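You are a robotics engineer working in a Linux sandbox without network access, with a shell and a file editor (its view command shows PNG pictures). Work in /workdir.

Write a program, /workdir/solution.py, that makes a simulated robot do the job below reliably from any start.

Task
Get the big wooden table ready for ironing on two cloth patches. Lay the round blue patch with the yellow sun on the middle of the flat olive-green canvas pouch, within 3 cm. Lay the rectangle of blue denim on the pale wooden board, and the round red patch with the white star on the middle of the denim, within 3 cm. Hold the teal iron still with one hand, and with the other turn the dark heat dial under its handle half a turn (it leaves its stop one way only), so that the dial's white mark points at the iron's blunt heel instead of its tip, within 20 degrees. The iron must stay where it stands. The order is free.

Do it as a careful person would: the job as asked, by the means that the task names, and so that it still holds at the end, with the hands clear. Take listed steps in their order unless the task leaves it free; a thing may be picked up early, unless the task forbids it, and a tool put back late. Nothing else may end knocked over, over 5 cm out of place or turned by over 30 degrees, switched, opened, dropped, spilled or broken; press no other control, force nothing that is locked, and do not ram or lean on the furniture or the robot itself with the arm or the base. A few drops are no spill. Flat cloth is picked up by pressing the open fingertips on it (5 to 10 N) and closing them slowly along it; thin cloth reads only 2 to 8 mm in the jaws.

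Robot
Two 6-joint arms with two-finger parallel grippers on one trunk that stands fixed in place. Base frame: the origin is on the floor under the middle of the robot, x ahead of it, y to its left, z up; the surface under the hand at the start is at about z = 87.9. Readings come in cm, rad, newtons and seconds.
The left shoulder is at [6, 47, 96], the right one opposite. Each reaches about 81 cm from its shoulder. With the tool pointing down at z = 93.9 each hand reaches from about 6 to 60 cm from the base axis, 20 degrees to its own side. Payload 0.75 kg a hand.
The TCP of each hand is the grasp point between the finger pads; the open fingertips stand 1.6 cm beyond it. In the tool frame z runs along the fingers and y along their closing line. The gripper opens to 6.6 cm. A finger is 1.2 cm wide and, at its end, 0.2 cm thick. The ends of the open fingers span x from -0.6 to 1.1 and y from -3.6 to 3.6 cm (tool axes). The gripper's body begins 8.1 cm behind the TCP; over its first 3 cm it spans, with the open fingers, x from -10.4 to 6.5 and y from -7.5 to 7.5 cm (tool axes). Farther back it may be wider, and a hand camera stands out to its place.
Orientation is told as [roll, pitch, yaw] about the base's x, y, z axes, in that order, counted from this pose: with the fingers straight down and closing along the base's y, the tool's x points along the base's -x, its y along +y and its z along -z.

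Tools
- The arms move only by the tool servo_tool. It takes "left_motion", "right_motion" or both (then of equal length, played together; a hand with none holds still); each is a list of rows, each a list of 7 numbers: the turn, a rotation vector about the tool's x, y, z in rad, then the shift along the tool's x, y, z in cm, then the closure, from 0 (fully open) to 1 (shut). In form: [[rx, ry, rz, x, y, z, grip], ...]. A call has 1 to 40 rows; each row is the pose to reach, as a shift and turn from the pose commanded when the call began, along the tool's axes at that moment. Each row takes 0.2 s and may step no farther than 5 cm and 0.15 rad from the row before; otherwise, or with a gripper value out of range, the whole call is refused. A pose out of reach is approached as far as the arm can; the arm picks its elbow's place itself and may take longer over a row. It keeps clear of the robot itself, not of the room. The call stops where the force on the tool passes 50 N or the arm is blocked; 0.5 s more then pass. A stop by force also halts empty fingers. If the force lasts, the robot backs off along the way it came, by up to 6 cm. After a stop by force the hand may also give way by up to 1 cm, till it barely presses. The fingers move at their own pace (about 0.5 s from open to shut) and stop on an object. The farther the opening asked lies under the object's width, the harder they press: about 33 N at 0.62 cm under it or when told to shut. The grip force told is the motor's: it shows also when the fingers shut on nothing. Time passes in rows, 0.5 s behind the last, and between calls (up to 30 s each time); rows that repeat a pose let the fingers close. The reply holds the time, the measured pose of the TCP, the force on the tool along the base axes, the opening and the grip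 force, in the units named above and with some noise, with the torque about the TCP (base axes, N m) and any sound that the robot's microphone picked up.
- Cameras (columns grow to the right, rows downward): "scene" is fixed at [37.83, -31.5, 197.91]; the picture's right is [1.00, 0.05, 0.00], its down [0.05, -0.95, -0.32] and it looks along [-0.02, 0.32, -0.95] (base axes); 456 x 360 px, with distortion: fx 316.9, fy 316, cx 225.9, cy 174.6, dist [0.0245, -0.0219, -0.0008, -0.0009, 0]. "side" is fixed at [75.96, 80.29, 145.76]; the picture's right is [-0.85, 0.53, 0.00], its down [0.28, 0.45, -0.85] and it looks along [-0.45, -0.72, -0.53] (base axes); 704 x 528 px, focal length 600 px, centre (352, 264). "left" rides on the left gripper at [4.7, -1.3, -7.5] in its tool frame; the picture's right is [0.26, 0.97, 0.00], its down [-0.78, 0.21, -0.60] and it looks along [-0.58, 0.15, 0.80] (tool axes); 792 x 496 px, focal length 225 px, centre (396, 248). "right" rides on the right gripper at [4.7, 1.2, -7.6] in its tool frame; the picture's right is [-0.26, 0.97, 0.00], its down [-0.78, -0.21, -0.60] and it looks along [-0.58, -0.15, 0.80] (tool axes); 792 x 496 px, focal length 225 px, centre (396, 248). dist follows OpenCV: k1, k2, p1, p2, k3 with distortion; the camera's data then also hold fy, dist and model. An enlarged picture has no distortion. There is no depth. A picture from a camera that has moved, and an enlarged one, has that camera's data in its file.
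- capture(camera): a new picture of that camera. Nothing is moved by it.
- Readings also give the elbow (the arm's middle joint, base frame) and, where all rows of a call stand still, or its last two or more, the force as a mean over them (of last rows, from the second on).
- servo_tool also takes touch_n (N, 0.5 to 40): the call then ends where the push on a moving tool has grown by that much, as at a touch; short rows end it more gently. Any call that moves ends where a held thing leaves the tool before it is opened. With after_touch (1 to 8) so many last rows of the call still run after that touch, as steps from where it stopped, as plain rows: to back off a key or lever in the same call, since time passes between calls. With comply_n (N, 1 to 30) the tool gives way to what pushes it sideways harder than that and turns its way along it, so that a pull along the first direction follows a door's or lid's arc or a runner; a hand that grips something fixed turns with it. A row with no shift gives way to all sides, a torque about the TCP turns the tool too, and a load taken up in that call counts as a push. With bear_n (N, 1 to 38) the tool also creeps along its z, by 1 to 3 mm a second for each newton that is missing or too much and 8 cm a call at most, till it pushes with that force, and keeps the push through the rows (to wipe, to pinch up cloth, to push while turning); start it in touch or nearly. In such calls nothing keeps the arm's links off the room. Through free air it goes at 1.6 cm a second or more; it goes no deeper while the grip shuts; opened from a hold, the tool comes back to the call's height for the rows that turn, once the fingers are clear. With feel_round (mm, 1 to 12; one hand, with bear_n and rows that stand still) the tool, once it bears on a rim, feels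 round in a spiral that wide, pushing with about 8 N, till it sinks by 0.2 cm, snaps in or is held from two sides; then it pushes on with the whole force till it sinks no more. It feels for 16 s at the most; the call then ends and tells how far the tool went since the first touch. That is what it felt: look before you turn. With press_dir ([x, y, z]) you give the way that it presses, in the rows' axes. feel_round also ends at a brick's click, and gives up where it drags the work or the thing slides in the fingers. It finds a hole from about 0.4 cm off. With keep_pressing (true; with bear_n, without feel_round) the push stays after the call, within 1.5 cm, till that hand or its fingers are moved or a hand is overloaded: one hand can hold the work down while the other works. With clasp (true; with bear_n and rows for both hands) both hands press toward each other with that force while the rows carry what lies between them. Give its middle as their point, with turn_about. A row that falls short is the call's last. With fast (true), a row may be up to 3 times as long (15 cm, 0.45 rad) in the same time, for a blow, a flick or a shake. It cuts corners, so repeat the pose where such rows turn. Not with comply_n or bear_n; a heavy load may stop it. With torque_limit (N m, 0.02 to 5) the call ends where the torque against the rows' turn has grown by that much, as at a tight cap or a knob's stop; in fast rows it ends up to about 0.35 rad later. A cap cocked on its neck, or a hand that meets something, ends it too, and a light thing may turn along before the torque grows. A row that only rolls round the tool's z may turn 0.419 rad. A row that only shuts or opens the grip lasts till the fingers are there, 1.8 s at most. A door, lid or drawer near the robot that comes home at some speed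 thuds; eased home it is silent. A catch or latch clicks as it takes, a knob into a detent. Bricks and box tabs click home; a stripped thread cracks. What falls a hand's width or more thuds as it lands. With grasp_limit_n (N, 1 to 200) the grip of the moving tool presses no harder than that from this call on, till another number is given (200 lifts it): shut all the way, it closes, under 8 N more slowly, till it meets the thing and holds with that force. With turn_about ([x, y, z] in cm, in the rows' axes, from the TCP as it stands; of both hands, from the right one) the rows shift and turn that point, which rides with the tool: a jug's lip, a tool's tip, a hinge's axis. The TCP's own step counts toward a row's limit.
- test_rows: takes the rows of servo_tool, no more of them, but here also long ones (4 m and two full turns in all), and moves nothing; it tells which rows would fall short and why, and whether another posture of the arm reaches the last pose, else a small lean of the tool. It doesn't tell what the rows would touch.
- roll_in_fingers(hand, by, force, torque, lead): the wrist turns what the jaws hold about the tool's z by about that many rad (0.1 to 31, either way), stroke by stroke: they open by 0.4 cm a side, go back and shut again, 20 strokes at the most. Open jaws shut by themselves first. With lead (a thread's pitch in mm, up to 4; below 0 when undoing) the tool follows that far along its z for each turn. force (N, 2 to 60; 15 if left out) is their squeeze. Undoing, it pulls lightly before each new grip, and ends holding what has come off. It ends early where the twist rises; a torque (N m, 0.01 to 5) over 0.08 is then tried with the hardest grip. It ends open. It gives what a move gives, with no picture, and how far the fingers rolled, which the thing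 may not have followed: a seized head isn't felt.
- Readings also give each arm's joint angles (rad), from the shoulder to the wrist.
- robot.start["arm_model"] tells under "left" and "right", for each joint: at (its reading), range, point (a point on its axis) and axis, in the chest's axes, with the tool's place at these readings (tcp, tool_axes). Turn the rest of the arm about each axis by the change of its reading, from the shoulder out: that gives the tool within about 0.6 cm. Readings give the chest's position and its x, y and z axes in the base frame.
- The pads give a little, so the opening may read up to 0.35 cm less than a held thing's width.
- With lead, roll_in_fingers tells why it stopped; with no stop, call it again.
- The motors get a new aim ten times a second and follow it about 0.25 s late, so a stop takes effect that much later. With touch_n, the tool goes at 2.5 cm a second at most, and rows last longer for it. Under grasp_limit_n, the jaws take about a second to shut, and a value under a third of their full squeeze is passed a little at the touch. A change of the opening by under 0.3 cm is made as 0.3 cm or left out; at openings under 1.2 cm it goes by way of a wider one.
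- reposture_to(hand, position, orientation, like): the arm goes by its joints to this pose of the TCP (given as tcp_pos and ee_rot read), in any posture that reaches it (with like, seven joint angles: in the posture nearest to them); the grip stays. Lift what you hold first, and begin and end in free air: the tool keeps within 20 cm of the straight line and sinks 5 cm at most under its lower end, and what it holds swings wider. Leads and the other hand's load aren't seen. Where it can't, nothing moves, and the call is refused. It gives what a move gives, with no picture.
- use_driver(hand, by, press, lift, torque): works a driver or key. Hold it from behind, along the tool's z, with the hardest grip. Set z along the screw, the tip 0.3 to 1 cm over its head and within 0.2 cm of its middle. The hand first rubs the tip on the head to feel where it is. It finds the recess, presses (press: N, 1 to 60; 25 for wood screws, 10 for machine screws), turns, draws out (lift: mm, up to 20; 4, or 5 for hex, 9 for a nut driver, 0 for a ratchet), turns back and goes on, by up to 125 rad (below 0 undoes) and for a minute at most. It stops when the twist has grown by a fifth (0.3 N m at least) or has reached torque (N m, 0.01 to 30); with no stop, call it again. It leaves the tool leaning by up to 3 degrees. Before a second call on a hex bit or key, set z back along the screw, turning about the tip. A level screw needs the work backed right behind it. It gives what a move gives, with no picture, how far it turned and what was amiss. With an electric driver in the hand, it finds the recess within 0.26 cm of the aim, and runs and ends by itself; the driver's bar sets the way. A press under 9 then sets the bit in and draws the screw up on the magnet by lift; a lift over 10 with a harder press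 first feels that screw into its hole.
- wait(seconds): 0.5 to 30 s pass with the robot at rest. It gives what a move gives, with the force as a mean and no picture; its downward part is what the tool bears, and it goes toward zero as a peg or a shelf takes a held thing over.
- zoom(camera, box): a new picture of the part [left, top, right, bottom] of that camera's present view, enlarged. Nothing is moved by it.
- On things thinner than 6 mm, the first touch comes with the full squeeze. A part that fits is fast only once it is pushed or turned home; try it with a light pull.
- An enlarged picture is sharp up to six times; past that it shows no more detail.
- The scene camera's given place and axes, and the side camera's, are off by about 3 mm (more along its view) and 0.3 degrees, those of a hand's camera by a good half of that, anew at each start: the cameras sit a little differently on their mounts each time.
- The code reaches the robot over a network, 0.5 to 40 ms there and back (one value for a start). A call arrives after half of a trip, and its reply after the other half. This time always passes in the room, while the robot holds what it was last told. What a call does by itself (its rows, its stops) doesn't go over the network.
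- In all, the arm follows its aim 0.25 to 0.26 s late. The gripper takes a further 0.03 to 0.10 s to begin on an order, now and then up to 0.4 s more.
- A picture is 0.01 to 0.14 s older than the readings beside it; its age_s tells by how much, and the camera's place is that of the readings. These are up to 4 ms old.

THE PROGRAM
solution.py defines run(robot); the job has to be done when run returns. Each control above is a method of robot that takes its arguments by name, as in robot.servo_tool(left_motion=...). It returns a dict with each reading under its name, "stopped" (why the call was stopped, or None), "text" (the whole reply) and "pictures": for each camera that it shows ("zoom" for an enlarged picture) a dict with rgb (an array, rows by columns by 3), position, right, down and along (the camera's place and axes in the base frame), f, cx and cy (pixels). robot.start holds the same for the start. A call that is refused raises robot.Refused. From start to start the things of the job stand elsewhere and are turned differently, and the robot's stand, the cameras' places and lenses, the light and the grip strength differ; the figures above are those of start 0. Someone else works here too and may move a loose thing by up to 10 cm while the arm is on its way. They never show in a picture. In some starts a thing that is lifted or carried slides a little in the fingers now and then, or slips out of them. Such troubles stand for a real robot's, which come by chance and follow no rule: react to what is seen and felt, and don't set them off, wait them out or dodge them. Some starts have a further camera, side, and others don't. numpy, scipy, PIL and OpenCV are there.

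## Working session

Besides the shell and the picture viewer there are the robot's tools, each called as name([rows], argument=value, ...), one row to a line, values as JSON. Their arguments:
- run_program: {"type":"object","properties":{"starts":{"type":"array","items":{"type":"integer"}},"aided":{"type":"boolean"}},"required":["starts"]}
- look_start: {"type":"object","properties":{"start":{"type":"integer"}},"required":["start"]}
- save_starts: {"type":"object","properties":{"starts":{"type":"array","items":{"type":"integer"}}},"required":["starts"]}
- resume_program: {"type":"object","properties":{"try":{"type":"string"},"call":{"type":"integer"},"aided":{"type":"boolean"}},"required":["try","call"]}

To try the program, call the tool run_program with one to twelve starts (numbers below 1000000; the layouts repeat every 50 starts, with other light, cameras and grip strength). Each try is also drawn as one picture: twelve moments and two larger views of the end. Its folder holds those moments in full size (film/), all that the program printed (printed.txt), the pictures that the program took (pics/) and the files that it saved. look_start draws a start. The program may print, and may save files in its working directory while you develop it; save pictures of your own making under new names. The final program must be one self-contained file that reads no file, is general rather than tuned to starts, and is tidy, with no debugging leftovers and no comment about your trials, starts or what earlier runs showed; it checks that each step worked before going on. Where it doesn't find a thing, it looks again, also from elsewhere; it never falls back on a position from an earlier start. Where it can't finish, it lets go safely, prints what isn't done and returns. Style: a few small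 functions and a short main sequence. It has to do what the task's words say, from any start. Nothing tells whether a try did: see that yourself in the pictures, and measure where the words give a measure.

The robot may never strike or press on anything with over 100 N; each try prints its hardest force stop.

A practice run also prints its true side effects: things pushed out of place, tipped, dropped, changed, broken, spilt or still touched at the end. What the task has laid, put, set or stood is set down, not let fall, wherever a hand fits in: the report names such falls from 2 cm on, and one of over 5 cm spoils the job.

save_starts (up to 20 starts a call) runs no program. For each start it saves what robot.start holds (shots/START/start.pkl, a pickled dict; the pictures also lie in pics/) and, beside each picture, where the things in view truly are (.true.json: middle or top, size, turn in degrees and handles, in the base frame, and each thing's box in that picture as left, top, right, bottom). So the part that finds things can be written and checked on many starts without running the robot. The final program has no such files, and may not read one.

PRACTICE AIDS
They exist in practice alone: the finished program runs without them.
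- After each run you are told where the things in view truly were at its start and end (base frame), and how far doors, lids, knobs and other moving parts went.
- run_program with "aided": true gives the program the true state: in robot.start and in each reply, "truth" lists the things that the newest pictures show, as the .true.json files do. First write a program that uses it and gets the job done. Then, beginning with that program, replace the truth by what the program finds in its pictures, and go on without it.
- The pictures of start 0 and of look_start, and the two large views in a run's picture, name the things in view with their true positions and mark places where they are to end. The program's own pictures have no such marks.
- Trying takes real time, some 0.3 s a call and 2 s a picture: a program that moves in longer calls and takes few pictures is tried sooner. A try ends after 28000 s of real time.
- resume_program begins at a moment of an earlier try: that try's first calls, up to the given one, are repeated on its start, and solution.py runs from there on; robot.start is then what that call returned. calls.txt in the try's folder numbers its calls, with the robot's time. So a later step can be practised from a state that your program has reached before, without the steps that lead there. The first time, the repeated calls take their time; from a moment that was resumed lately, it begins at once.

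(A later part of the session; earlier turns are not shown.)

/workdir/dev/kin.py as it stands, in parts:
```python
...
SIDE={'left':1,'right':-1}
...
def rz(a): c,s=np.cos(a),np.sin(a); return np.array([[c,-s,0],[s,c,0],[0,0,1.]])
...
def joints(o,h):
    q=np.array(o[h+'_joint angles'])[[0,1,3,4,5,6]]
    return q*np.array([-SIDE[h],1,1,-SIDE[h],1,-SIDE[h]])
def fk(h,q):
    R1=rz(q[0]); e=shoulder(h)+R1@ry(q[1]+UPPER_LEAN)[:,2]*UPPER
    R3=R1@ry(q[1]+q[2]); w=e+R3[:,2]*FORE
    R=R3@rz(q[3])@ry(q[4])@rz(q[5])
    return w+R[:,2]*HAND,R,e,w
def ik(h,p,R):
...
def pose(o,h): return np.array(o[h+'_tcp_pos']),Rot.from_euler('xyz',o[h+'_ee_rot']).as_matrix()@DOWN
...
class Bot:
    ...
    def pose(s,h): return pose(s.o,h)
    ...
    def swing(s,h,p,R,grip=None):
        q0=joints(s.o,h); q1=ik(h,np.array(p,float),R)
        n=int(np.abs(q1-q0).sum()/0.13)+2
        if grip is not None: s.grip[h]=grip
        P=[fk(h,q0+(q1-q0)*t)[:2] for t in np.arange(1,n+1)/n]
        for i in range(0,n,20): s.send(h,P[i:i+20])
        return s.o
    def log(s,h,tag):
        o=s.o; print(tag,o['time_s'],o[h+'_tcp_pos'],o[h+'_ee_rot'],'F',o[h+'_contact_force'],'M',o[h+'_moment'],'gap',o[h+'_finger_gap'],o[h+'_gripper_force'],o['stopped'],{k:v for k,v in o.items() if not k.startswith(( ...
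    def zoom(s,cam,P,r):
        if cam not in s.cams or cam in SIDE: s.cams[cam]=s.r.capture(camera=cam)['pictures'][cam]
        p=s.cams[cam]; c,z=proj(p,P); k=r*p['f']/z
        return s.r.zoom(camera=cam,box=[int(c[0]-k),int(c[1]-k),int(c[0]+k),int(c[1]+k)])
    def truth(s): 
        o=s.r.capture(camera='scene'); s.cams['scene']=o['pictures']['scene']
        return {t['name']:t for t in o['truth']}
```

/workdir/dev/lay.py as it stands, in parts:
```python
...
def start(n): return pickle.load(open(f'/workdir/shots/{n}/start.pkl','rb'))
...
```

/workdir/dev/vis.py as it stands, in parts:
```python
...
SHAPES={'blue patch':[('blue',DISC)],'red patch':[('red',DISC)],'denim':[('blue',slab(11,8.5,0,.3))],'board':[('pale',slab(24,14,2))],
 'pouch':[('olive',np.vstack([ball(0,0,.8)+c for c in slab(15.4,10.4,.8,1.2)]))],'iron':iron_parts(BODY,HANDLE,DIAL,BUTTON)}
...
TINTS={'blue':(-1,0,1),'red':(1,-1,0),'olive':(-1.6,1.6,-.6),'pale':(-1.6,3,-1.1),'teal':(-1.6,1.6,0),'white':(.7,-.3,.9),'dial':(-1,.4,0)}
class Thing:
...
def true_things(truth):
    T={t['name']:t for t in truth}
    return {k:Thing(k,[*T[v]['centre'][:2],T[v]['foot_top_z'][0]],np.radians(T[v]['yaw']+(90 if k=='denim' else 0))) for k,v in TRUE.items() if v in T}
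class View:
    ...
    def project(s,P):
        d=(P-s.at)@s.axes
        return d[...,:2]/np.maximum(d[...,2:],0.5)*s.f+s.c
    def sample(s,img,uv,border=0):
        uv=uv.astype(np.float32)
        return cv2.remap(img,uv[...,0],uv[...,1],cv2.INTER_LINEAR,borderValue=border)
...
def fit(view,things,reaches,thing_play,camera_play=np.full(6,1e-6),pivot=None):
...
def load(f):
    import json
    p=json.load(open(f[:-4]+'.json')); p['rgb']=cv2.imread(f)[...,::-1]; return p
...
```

```bash
cd /workdir; cat > dev/t2.py <<'E'
import sys,pickle; sys.path.insert(0,'dev')
from kin import *
np.set_printoptions(precision=1,suppress=True,linewidth=200)
def jac(h,q):
    p,R=fk(h,q)[:2]; J=[]
    for e in np.eye(6):
        p1,R1=fk(h,q+1e-5*e)[:2]; J.append(np.r_[(p1-p)/100,Rot.from_matrix(R1@R.T).as_rotvec()]/1e-5)
    return np.array(J).T
for n in(3,16):
  L=pickle.load(open(f'runs/013_start{n}/d.pkl','rb'))
  for h in SIDE:
    E=[];T=[];prev=None
    for i,(cmd,o,rest) in enumerate(L):
        qc=ik(h,*cmd[h]); q=ik(h,*pose(o,h)); tau=jac(h,q).T@np.r_[o[h+'_contact_force'],o[h+'_moment']]
        E.append(qc-q); T.append(-tau)
        if prev is not None and n==3 and h=='right' and i<28: print(rest,'dcmd',((qc-prev[0])*1e3).astype(int),'dq',((q-prev[1])*1e3).astype(int),'err',((qc-q)*1e3).astype(int),-tau[:3],np.linalg.norm(cmd[h][0]-pose(o,h)[0]).round(2),round(o['time_s']-prev[2],1))
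        prev=qc,q,o['time_s']
    E=np.array(E);T=np.array(T)
    print(n,h,'sd',E.std(0)*1e3,'corr',np.array([np.corrcoef(E[:,j],T[:,j])[0,1] for j in range(6)]),np.percentile([np.linalg.norm(c[h][0]-pose(o,h)[0])*10 for c,o,r in L],[50,90,100]))
E
python3 dev/t2.py
```

```text
3 left sd [ 3.7 11.4  8.7  5.6  5.3  4.6] corr [ 0.6 -0.2  0.9 -0.  -0.2  0.2] [ 4.1  5.9 10. ]
0 dcmd [ 25 -16   0  11  12   2] dq [ 16 -12   5   9   7   1] err [ 13 -19  -5  -9   3   9] [ 0.2 -1.8 -0.9] 0.8 1.3
2 dcmd [ -1  -1   1   2  18 -15] dq [  0  -5   0   3  17 -13] err [ 12 -14  -3 -10   4   7] [ 0.1 -1.2 -0.3] 0.6 1.1
0 dcmd [-16   8  -6  10  -2 -20] dq [ -8   0   0   6   0 -18] err [  4  -5 -11  -6   2   5] [-0.4 -1.5 -1.6] 0.53 0.7
2 dcmd [-48  -7  27 -20 -34  12] dq [-53  -6  22 -15 -33   0] err [  8  -6  -6 -12   1  18] [-0.3  0.1  4.3] 0.42 2.2
0 dcmd [-16  -3 -11  -5  -1 -11] dq [-15  -2   0  -2  -4  -1] err [  7  -7 -17 -15   3   8] [-0.3 -1.1  0.8] 0.8 0.9
2 dcmd [ 1  6  2  2 -3  3] dq [-1  0  0  1  0 -2] err [ 10  -1 -14 -14   0  14] [-0.1 -2.  -3.4] 0.55 1.1
0 dcmd [ 49 -41   9 -18 -19  72] dq [ 44 -33   0 -17 -16  70] err [ 15  -9  -4 -15  -3  15] [ 0.4 -0.3  3. ] 0.49 1.3
2 dcmd [  0  24 -24   0  15  30] dq [  2   5 -20  -5  11  33] err [ 12  10  -8 -10   0  12] [-0.  -1.1 -4.5] 0.35 1.4
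0 dcmd [ 3 -2 -4  0  2 11] dq [ 3  0 -4  0  3 12] err [ 12   6  -8 -11  -1  11] [ 0.4 -0.9 -3.8] 0.34 0.7
2 dcmd [   0    9   65   20  -67 -114] dq [   2    0   59   19  -67 -103] err [11 16 -3 -9 -1  0] [0.2 1.7 2.7] 0.5 1.9
0 dcmd [ 20 -14  29  -9 -16  14] dq [ 16   0  25  -3 -14  -1] err [ 15   0   1 -15  -3  16] [0.4 0.9 3.2] 0.22 0.9
2 dcmd [-10  -3   9   7  -9 -11] dq [ 0  0  6  3 -3  0] err [  6  -3   4 -11  -9   4] [-0.6  0.7  3.1] 0.07 1.2
-1 dcmd [0 0 0 0 0 0] dq [0 0 0 0 0 0] err [  6  -3   4 -11  -9   4] [-0.6  0.5  3. ] 0.07 2.5
0 dcmd [ -76  133 -151   10 -532 -347] dq [ -75  123 -133   22 -538 -356] err [  5   7 -12 -23  -3  13] [-0.5 -1.2 -5. ] 0.45 3.7
0 dcmd [ -34   34   10   34  -47 -128] dq [ -33   37   -3   33  -37 -123] err [  4   5   0 -22 -13   8] [-0.5 -0.3 -3. ] 0.31 1.3
2 dcmd [ -3   1 -21  20  45  -7] dq [ -1   1 -10  13  33  -2] err [  2   5 -10 -15   0   2] [-1.  -1.6 -4.6] 0.36 1.3
0 dcmd [ 6 -5  7 -5  1  0] dq [ 0  0  0  1  0 -8] err [  9   0  -3 -22   0  12] [ 0.   0.3 -0. ] 0.13 0.8
2 dcmd [  26  -59  118    0 -102   55] dq [ 24 -37 112   0 -98  48] err [ 10 -22   2 -22  -2  18] [0.7 0.1 4.3] 0.94 1.9
0 dcmd [-30 -11  -8  59   1 -58] dq [-27 -14   1  58   0 -53] err [  7 -18  -7 -22  -1  13] [-0.4 -2.3  0.4] 1.13 1.1
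2 dcmd [ 0  1  0 -7 -1  8] dq [-3 -1  0  5  0 -6] err [ 10 -15  -8 -35  -3  28] [-0.2 -1.8 -0.4] 1.02 1.1
0 dcmd [  43    7  -21 -128    8  119] dq [  38    0  -13 -128    0  117] err [ 15  -8 -16 -35   5  31] [ 1.1 -3.  -3.5] 1.04 1.7
2 dcmd [  3   6  21  -9 -39  28] dq [  5   0   0 -11 -25  30] err [ 13  -1   3 -33  -8  28] [0.7 0.8 2.2] 0.19 1.4
0 dcmd [ 5 -7 11 -3 -5  8] dq [ 3  0 12 -3 -8  7] err [ 15  -9   3 -33  -6  29] [1.1 0.8 3.4] 0.45 0.7
2 dcmd [-18  21 -33  13  -5  29] dq [-12   5 -20   5  -8  35] err [  9   5  -9 -25  -3  23] [-0.5 -0.2 -3.7] 0.37 1.3
0 dcmd [ -6  -7  59  46 -72  -9] dq [ -4   0  46  46 -68  -3] err [  7  -1   3 -25  -7  16] [-0.7  1.5  2.7] 0.03 1.1
2 dcmd [ 3  0  4 -3 -5  9] dq [ 0  0  6 -4 -4  6] err [  9  -1   1 -25  -7  19] [0.4 1.7 3.4] 0.18 1.1
-1 dcmd [0 0 0 0 0 0] dq [0 0 0 0 0 0] err [  9  -1   1 -25  -7  19] [0.2 1.9 3.4] 0.18 2.6
3 right sd [ 3.6 11.5  7.1  8.6  6.   7.2] corr [ 0.8  0.1  0.8 -0.1 -0.2  0.2] [ 4.   8.  11.3]
16 left sd [ 4.3 13.2  7.1  4.5  4.3  5.1] corr [ 0.5  0.1  0.9  0.  -0.3  0.5] [ 3.7  7.9 12.3]
16 right sd [ 3.  13.4  5.9  8.1  4.3  6.2] corr [ 0.6  0.2  0.9 -0.  -0.2  0.1] [ 4.   8.4 12.7]
```

```bash
cd /workdir; cat > dev/find.py <<'E'
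CELL=0.35
GRID=np.stack(np.meshgrid(np.arange(10,82,CELL),np.arange(-70,76,CELL),indexing='ij'),-1)
FOOT={'blue patch':(.3,.3),'red patch':(.3,.2),'denim':(.3,.4),'board':(2,.15),'pouch':(1.6,.3),'iron':(3,.4)}
def top_view(view,tint,z):
    uv=view.project(np.dstack([GRID,np.full(GRID.shape[:2],z)]))
    shade=view.sample(view.log@np.float32(tint),uv); seen=view.sample(view.robot,uv,1)<0.3
    return shade,seen
def stencil(name,yaw):
    P=(SHAPES[name][0][1]@rz(yaw).T)[:,:2]; n=int((np.linalg.norm(P,axis=1).max()+2)/CELL)
    xy=np.stack(np.meshgrid(*[np.arange(-n,n+1)*CELL]*2,indexing='ij'),-1)
    eq=ConvexHull(P).equations; out=(xy@eq[:,:2].T+eq[:,2]).max(2)
    inner=(out<0)&(out>-(2.2 if name!='iron' else 9)); outer=(out>=0)&(out<1.6)
    if name.endswith('patch'): outer|=out<-2.6
    return inner.astype(np.float32),outer.astype(np.float32)
def candidates(view,name,z,count=3):
    height,contrast=FOOT[name]
    shade,seen=top_view(view,TINTS[SHAPES[name][0][0]],z+height); seen=seen.astype(np.float32)
    yaws=[0] if name.endswith('patch') else np.radians(np.arange(0,360 if name=='iron' else 180,7.5))
    S=[]
    for yaw in yaws:
        stats=[]
        for k in stencil(name,yaw):
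            n,m,v=(cv2.filter2D(seen*shade**e,-1,k/k.sum(),borderType=0) for e in(0,1,2)); n=np.maximum(n,1e-3)
            stats.append((n,m/n,np.maximum(v/n-(m/n)**2,0)))
        (n1,m1,v1),(n0,m0,v0)=stats; d=m1-m0
        S.append(d/np.sqrt(d*d+2*(v0+v1)+contrast**2/4)*np.clip(np.minimum(n0+.2,n1)/.7,0,1))
    S=np.array(S); out=[]
    for _ in range(count):
        a,i,j=np.unravel_index(S.argmax(),S.shape); t=Thing(name,[*GRID[i,j],z],yaws[a]); t.score=S[a,i,j]; out.append(t)
        S[:,np.linalg.norm(GRID-GRID[i,j],axis=2)<6]=-1
    return out
def table_edge(view,z,things):
    shade,seen=top_view(view,(2.2,0,-1.2),z)
    rise=np.clip(cv2.filter2D(shade,-1,np.array([[-1,-1,0,1,1]]).T/2),-.3,.6)
    return shade,seen,rise
E
cat > dev/t3.py <<'E'
import sys,json,pickle,glob,time; sys.path.insert(0,'dev')
from kin import *; from sheet import sheet; from lay import *
exec(open('dev/vis.py').read()); exec(open('dev/find.py').read())
np.set_printoptions(precision=2,suppress=True,linewidth=200)
R={k:[] for k in SHAPES}; ims=[]; t0=time.time()
for n in range(30):
    v=View(start(n)['pictures']['scene']); T=true_things(truth(n))
    for k in SHAPES:
        C=candidates(v,k,88); e=[np.linalg.norm((c.at-T[k].at)[:2]) for c in C]
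        for c in C: fit(v,[c],[5,3,2.5,2.5],2)
        good=[c for c,x in zip(C,e) if x<4]; bad=[c for c,x in zip(C,e) if x>=4]
        g=good[0] if good else None; per={'iron':360}.get(k,180)
        dy=0 if not g or 'patch' in k else abs((np.degrees(g.yaw-T[k].yaw)+per/2)%per-per/2)
        R[k].append([g.score if g else 0,bad[0].score,g.match if g else 0,bad[0].match,np.linalg.norm((g.at-T[k].at)[:2]) if g else 9,dy])
        if e[0]>4 or dy>4 or R[k][-1][4]>1.6: print(n,k,np.array(R[k][-1]),bad[0].at)
    uv=v.project(np.dstack([GRID,np.full(GRID.shape[:2],88)])); ims.append(v.sample(v.rgb,uv)[:110,:,::-1].astype(np.uint8))
for k,r in R.items(): print(k,*np.percentile(r,[0,10,50,100],axis=0).T)
print(time.time()-t0)
cv2.imwrite('dev/v.png',np.vstack([np.hstack(ims[i:i+4]) for i in range(0,28,4)]))
E
python3 dev/t3.py
```

```text
4 iron [0.68 0.7  0.88 0.52 0.48 0.08] [25.88 10.69 88.  ]
10 iron [0.   0.54 0.   0.13 9.   0.  ] [38.7 -2.7 88. ]
14 pouch [0.81 0.84 1.   0.69 0.2  0.36] [ 61.05 -10.95  88.  ]
18 pouch [0.7  0.74 0.97 0.65 0.87 0.5 ] [64.83 -6.03 88.  ]
19 red patch [0.82 0.69 1.   0.38 1.63 0.  ] [67.86 15.43 88.  ]
19 denim [0.86 0.67 0.81 0.32 1.86 0.3 ] [65.9  28.88 88.  ]
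19 board [0.86 0.62 1.   0.58 1.64 0.01] [ 36.25 -48.98  88.  ]
19 iron [0.68 0.7  0.67 0.24 1.55 0.58] [43.25 37.35 88.  ]
23 iron [0.   0.55 0.   0.18 9.   0.  ] [ 29.   -35.32  88.  ]
24 denim [0.84 0.66 0.79 0.54 1.68 0.17] [73.23 24.1  88.  ]
blue patch [0.73 0.82 0.86 0.88] [0.59 0.59 0.63 0.76] [0.75 0.85 1.   1.  ] [0.2  0.39 0.53 1.  ] [0.13 0.26 0.49 1.53] [0. 0. 0. 0.]
red patch [0.72 0.8  0.83 0.86] [0.55 0.58 0.68 0.72] [0.35 0.5  0.87 1.  ] [0.31 0.37 0.47 0.83] [0.06 0.14 0.41 1.63] [0. 0. 0. 0.]
denim [0.79 0.83 0.86 0.9 ] [0.57 0.62 0.66 0.75] [0.5  0.78 1.   1.  ] [0.32 0.33 0.47 0.85] [0.11 0.16 0.46 1.86] [0.01 0.14 0.34 2.69]
board [0.64 0.75 0.83 0.88] [0.46 0.51 0.55 0.62] [0.7  0.86 1.   1.  ] [0.12 0.33 0.42 0.72] [0.09 0.16 0.39 1.64] [0.01 0.04 0.26 0.81]
pouch [0.7  0.81 0.85 0.9 ] [0.53 0.62 0.71 0.84] [0.95 1.   1.   1.  ] [0.   0.33 0.6  0.69] [0.1  0.19 0.48 1.55] [0.04 0.1  0.36 0.81]
iron [0.   0.63 0.69 0.74] [0.51 0.55 0.63 0.7 ] [0.   0.65 0.88 0.98] [0.13 0.19 0.28 0.52] [0.01 0.16 0.41 9.  ] [0.   0.01 0.36 1.29]
92.98249840736389
```

View /workdir/dev/v.png

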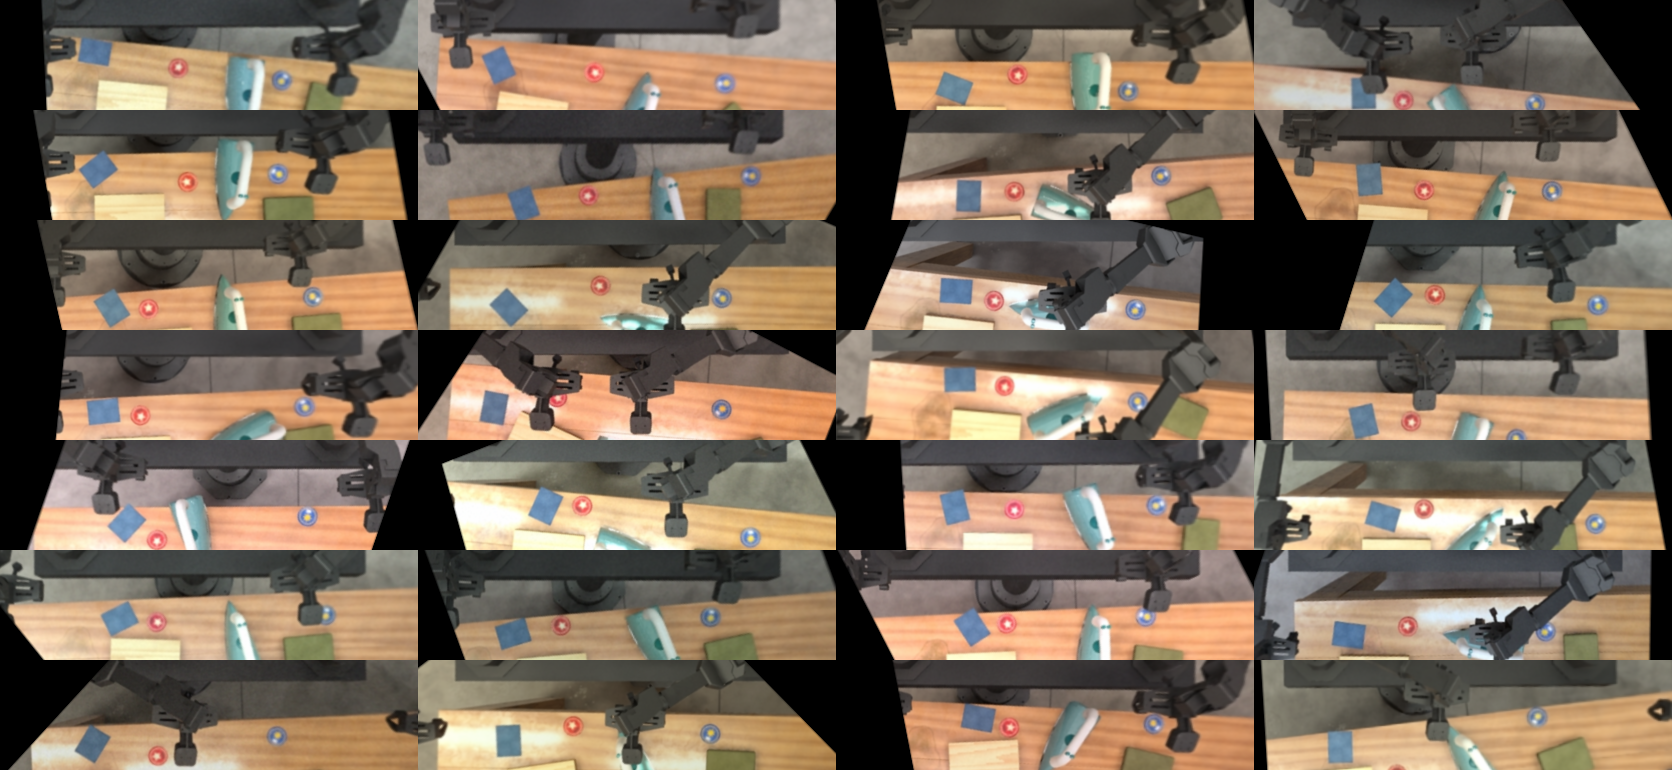

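```bash
cd /workdir; cat > dev/e4.py <<'E'
import pickle
def run(robot):
    b=Bot(robot); b.cams.update({k:v for k,v in robot.start['pictures'].items() if k in('scene','side')}); D=[]
    h='left'; p=np.array([42,40,108.]); d=b.cams['side']['position']-(p+[0,0,10]); d/=np.linalg.norm(d)
    s=np.cross([0,0,1],d); s/=np.linalg.norm(s); z=np.cross(s,d)
    for R in (np.array([-d,np.cross(z,-d),z]).T,np.array([np.cross(d,z),d,z]).T):
        print(ik(h,p,R).round(2)); b.swing(h,p,R); D.append((b.pose(h),b.zoom('side',p-R[:,2]*10,17)['pictures']['zoom']))
    pickle.dump(D,open('d.pkl','wb'))
    h='right'
    for sg in(1,-1):
      for y in(-45,-38,-30,-20):
        out=[]
        for x in(22,28,34):
            be=np.radians(45); a=np.array([1.,0,0]); z=a*np.cos(be)-[0,0,np.sin(be)]; yy=sg*(a*np.sin(be)+[0,0,np.cos(be)]); R=np.array([np.cross(yy,z),yy,z]).T
            p=np.array([x,y,88.])-z*3.5; q0=joints(b.o,h); q1=ik(h,p,R); p0,R0=b.pose(h)
            rows=[[float(v) for v in(*Rot.from_matrix(R0.T@R).as_rotvec(),*(R0.T@(p-p0)),0)] for p,R in [fk(h,q0+(q1-q0)*t)[:2] for t in np.arange(1,21)/20]]
            t=robot.test_rows(right_motion=rows)['text']
            print(sg,y,x,q1.round(1),t[:150] if 'short' in t else 'ok')
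E
cat dev/kin.py dev/e4.py > solution.py
```

```text
(no output)
```

run_program(starts=[2], aided=true)

```text
start 2: the program crashed; ended at 4 s after 2 calls; force stops 0; side effects: none; picture: runs/014_start2/film.png
truly, at the start (base frame, cm): iron-on patch middle [41.6, 31.9, 88.1], turned -103.0 degrees; stiff canvas pouch middle [55.0, 37.0, 89.0], turned 83.0 degrees; stiffened denim cuff middle [41.0, -28.5, 88.1], turned -21.0 degrees; sanded sign board middle [54.2, -22.7, 89.0], turned -90.0 degrees; sew-on patch middle [36.0, -6.6, 88.1], turned -68.0 degrees; iron middle [43.4, 16.9, 95.5], turned 177.0 degrees; iron heat dial middle [41.9, 16.9, 95.9], turned to 0.0 degrees (shut 0.0, open 270.0)
truly, at the end (base frame, cm): iron-on patch middle [41.6, 31.9, 88.1], turned -103.0 degrees; stiff canvas pouch middle [55.0, 37.0, 89.0], turned 83.0 degrees; stiffened denim cuff middle [41.0, -28.5, 88.1], turned -21.0 degrees; sanded sign board middle [54.2, -22.7, 89.0], turned -90.0 degrees; sew-on patch middle [36.0, -6.6, 88.1], turned -68.0 degrees; iron middle [43.4, 16.9, 95.5], turned 177.0 degrees; iron heat dial middle [41.9, 16.9, 95.9], turned to 0.0 degrees (shut 0.0, open 270.0); leather label middle [66.4, 44.0, 88.1], turned -88.0 degrees; leather label middle [66.4, 52.5, 88.1], turned -90.0 degrees; steel bobbin middle [70.4, 30.7, 88.9], turned -90.0 degrees; steel bobbin middle [70.5, 27.1, 88.9], turned -90.0 degrees; bobbin dish middle [70.5, 27.1, 88.6], turned -90.0 degrees; leather label middle [72.9, 44.1, 88.1], turned -86.0 degrees; leather label middle [66.3, 61.0, 88.1], turned -90.0 degrees; wound bobbin middle [70.5, 23.5, 88.9], turned -90.0 degrees; leather label middle [72.9, 52.6, 88.1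], turned -90.0 degrees
truly, parts that move: iron heat dial turns from 0 (shut) to 270 (open) degrees: 0 at the start, 0 to 0 on the way, 0 at the end
[-0.27 -0.05  1.57  0.14  1.51 -0.92]
Traceback (most recent call last):
  File "solution.py", line 71, in run
    print(ik(h,p,R).round(2)); b.swing(h,p,R); D.append((b.pose(h),b.zoom('side',p-R[:,2]*10,17)['pictures']['zoom']))
                                                                   ~~~~~~^^^^^^^^^^^^^^^^^^^^^^^
  File "solution.py", line 61, in zoom
    return s.r.zoom(camera=cam,box=[int(c[0]-k),int(c[1]-k),int(c[0]+k),int(c[1]+k)])
           ~~~~~~~~^^^^^^^^^^^^^^^^^^^^^^^^^^^^^^^^^^^^^^^^^^^^^^^^^^^^^^^^^^^^^^^^^^
Refused: -30 is not a number from 0 to 528
```

```bash
cd /workdir && ls -la . dev runs | head -100 && cat dev/kin.py
```

```text
.:
total 36
drwxr-xr-x  7 agent agent 4096 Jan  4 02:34 .
drwxr-xr-x 22 root  root  4096 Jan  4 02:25 ..
drwxr-xr-x  2 agent agent 4096 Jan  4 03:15 dev
drwxr-xr-x  2 agent agent 4096 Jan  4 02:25 pics
drwxr-xr-x 22 agent agent 4096 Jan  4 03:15 runs
drwxr-xr-x 32 agent agent 4096 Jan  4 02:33 shots
-rw-r--r--  1 agent agent 4796 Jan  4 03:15 solution.py
drwxr-xr-x  3 agent agent 4096 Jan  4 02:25 start0

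dev:
total 6828
drwxr-xr-x 2 agent agent    4096 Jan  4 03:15 .
drwxr-xr-x 7 agent agent    4096 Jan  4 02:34 ..
-rw-r--r-- 1 agent agent    2004 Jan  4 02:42 bundle.py
-rw-r--r-- 1 agent agent    1701 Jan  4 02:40 col.py
-rw-r--r-- 1 agent agent    1001 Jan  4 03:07 e0.py
-rw-r--r-- 1 agent agent    1496 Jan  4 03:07 e1.py
-rw-r--r-- 1 agent agent     521 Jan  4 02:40 e2.py
-rw-r--r-- 1 agent agent    1203 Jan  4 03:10 e3.py
-rw-r--r-- 1 agent agent    1202 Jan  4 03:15 e4.py
-rw-r--r-- 1 agent agent    1947 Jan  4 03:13 find.py
-rw-r--r-- 1 agent agent 3188729 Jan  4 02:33 g0.png
-rw-r--r-- 1 agent agent 2208593 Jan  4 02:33 g1.png
-rw-r--r-- 1 agent agent    3594 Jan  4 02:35 kin.py
-rw-r--r-- 1 agent agent    1118 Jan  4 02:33 lay.py
-rw-r--r-- 1 agent agent     943 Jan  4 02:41 prof.py
-rw-r--r-- 1 agent agent     759 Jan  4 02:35 sheet.py
-rw-r--r-- 1 agent agent     767 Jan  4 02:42 t1.py
-rw-r--r-- 1 agent agent    1123 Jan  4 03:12 t2.py
-rw-r--r-- 1 agent agent    1298 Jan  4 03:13 t3.py
-rw-r--r-- 1 agent agent    2104 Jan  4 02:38 tpose.py
-rw-r--r-- 1 agent agent 1504724 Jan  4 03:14 v.png
-rw-r--r-- 1 agent agent    6858 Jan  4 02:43 vis.py

runs:
total 88
drwxr-xr-x 22 agent agent 4096 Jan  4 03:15 .
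drwxr-xr-x  7 agent agent 4096 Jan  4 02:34 ..
drwxr-xr-x  4 agent agent 4096 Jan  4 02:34 003_start0
drwxr-xr-x  4 agent agent 4096 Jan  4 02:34 003_start1
drwxr-xr-x  4 agent agent 4096 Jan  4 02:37 004_start0
drwxr-xr-x  4 agent agent 4096 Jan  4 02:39 005_start0
drwxr-xr-x  4 agent agent 4096 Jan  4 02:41 006_start14
drwxr-xr-x  4 agent agent 4096 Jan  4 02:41 006_start16
drwxr-xr-x  4 agent agent 4096 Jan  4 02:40 006_start19
drwxr-xr-x  4 agent agent 4096 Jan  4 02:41 006_start3
drwxr-xr-x  4 agent agent 4096 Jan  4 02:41 006_start6
drwxr-xr-x  4 agent agent 4096 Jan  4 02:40 006_start9
drwxr-xr-x  4 agent agent 4096 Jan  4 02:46 007_start0
drwxr-xr-x  4 agent agent 4096 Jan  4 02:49 008_start2
drwxr-xr-x  4 agent agent 4096 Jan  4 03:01 009_start1
drwxr-xr-x  4 agent agent 4096 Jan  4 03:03 010_start1
drwxr-xr-x  4 agent agent 4096 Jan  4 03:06 011_start1
drwxr-xr-x  4 agent agent 4096 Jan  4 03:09 012_start1
drwxr-xr-x  4 agent agent 4096 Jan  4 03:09 012_start7
drwxr-xr-x  4 agent agent 4096 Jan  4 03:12 013_start16
drwxr-xr-x  4 agent agent 4096 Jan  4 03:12 013_start3
drwxr-xr-x  4 agent agent 4096 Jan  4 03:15 014_start2
import numpy as np, cv2
from scipy.spatial.transform import Rotation as Rot
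SIDE={'left':1,'right':-1}
DOWN=np.diag([-1.,1.,-1.])
UPPER,UPPER_LEAN,FORE,HAND=30.587,0.196,30.0,19.97
LOW=np.array([-3.05,-1.815,0.3,-3.05,-1.83,-3.05]); HIGH=np.array([3.05,1.2217,3.1,3.05,2.199,3.05])
def rz(a): c,s=np.cos(a),np.sin(a); return np.array([[c,-s,0],[s,c,0],[0,0,1.]])
def ry(a): c,s=np.cos(a),np.sin(a); return np.array([[c,0,s],[0,1,0],[-s,0,c]])
def shoulder(h): return np.array([6.,47.*SIDE[h],96.])
def joints(o,h):
    q=np.array(o[h+'_joint angles'])[[0,1,3,4,5,6]]
    return q*np.array([-SIDE[h],1,1,-SIDE[h],1,-SIDE[h]])
def fk(h,q):
    R1=rz(q[0]); e=shoulder(h)+R1@ry(q[1]+UPPER_LEAN)[:,2]*UPPER
    R3=R1@ry(q[1]+q[2]); w=e+R3[:,2]*FORE
    R=R3@rz(q[3])@ry(q[4])@rz(q[5])
    return w+R[:,2]*HAND,R,e,w
def ik(h,p,R):
    w=p-HAND*R[:,2]-shoulder(h); d=np.linalg.norm(w)
    c=(d*d-UPPER**2-FORE**2)/(2*UPPER*FORE)
    if abs(c)>1: return None
    b=np.arccos(c); q0=np.arctan2(w[1],w[0])
    q1=np.arctan2(np.hypot(w[0],w[1]),w[2])-np.arctan2(FORE*np.sin(b),UPPER+FORE*c)-UPPER_LEAN
    q2=b+UPPER_LEAN
    M=(rz(q0)@ry(q1+q2)).T@R
    return np.array([q0,q1,q2,np.arctan2(M[1,2],M[0,2]),np.arccos(np.clip(M[2,2],-1,1)),np.arctan2(M[2,1],-M[2,0])])
def ok(q,m=0.03): return q is not None and np.all(q>LOW+m) and np.all(q<HIGH-m)
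def pose(o,h): return np.array(o[h+'_tcp_pos']),Rot.from_euler('xyz',o[h+'_ee_rot']).as_matrix()@DOWN
def tool(yaw,lean): return rz(yaw)@ry(-lean)@DOWN
def proj(p,P):
    d=np.array(P)-p['position']; z=d@p['along']
    return np.stack([p['cx']+p['f']*(d@p['right'])/z,p['cy']+p['f']*(d@p['down'])/z],-1),z
class Bot:
    def __init__(s,robot):
        s.r=robot; s.o=robot.start; s.grip={'left':0.,'right':0.}; s.cams={}
    def pose(s,h): return pose(s.o,h)
    def send(s,h,poses,grips=None,**kw):
        p0,R0=s.pose(h)
        if grips is None: grips=[s.grip[h]]*len(poses)
        rows=[[*Rot.from_matrix(R0.T@R).as_rotvec(),*(R0.T@(p-p0)),g] for (p,R),g in zip(poses,grips)]
        s.grip[h]=grips[-1]
        s.o=s.r.servo_tool(**{h+'_motion':[[float(v) for v in r] for r in rows]},**kw); return s.o
    def line(s,h,p,R=None,grip=None,step=3.,rest=0,**kw):
        p0,R0=s.pose(h); R=R0 if R is None else R; p=np.array(p,float)
        v=Rot.from_matrix(R0.T@R).as_rotvec()
        n=int(max(np.linalg.norm(p-p0)/step,np.linalg.norm(v)/0.12))+1
        if grip is not None: s.grip[h]=grip
        return s.send(h,[(p0+(p-p0)*t,R0@Rot.from_rotvec(v*t).as_matrix()) for t in list(np.arange(1,n+1)/n)+[1]*rest],**kw)
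    def swing(s,h,p,R,grip=None):
        q0=joints(s.o,h); q1=ik(h,np.array(p,float),R)
        n=int(np.abs(q1-q0).sum()/0.13)+2
        if grip is not None: s.grip[h]=grip
        P=[fk(h,q0+(q1-q0)*t)[:2] for t in np.arange(1,n+1)/n]
        for i in range(0,n,20): s.send(h,P[i:i+20])
        return s.o
    def log(s,h,tag):
        o=s.o; print(tag,o['time_s'],o[h+'_tcp_pos'],o[h+'_ee_rot'],'F',o[h+'_contact_force'],'M',o[h+'_moment'],'gap',o[h+'_finger_gap'],o[h+'_gripper_force'],o['stopped'],{k:v for k,v in o.items() if not k.startswith(('left','right','chest','time','text','stopped','truth','pictures'))})
    def zoom(s,cam,P,r):
        if cam not in s.cams or cam in SIDE: s.cams[cam]=s.r.capture(camera=cam)['pictures'][cam]
        p=s.cams[cam]; c,z=proj(p,P); k=r*p['f']/z
        return s.r.zoom(camera=cam,box=[int(c[0]-k),int(c[1]-k),int(c[0]+k),int(c[1]+k)])
    def truth(s): 
        o=s.r.capture(camera='scene'); s.cams['scene']=o['pictures']['scene']
        return {t['name']:t for t in o['truth']}
```

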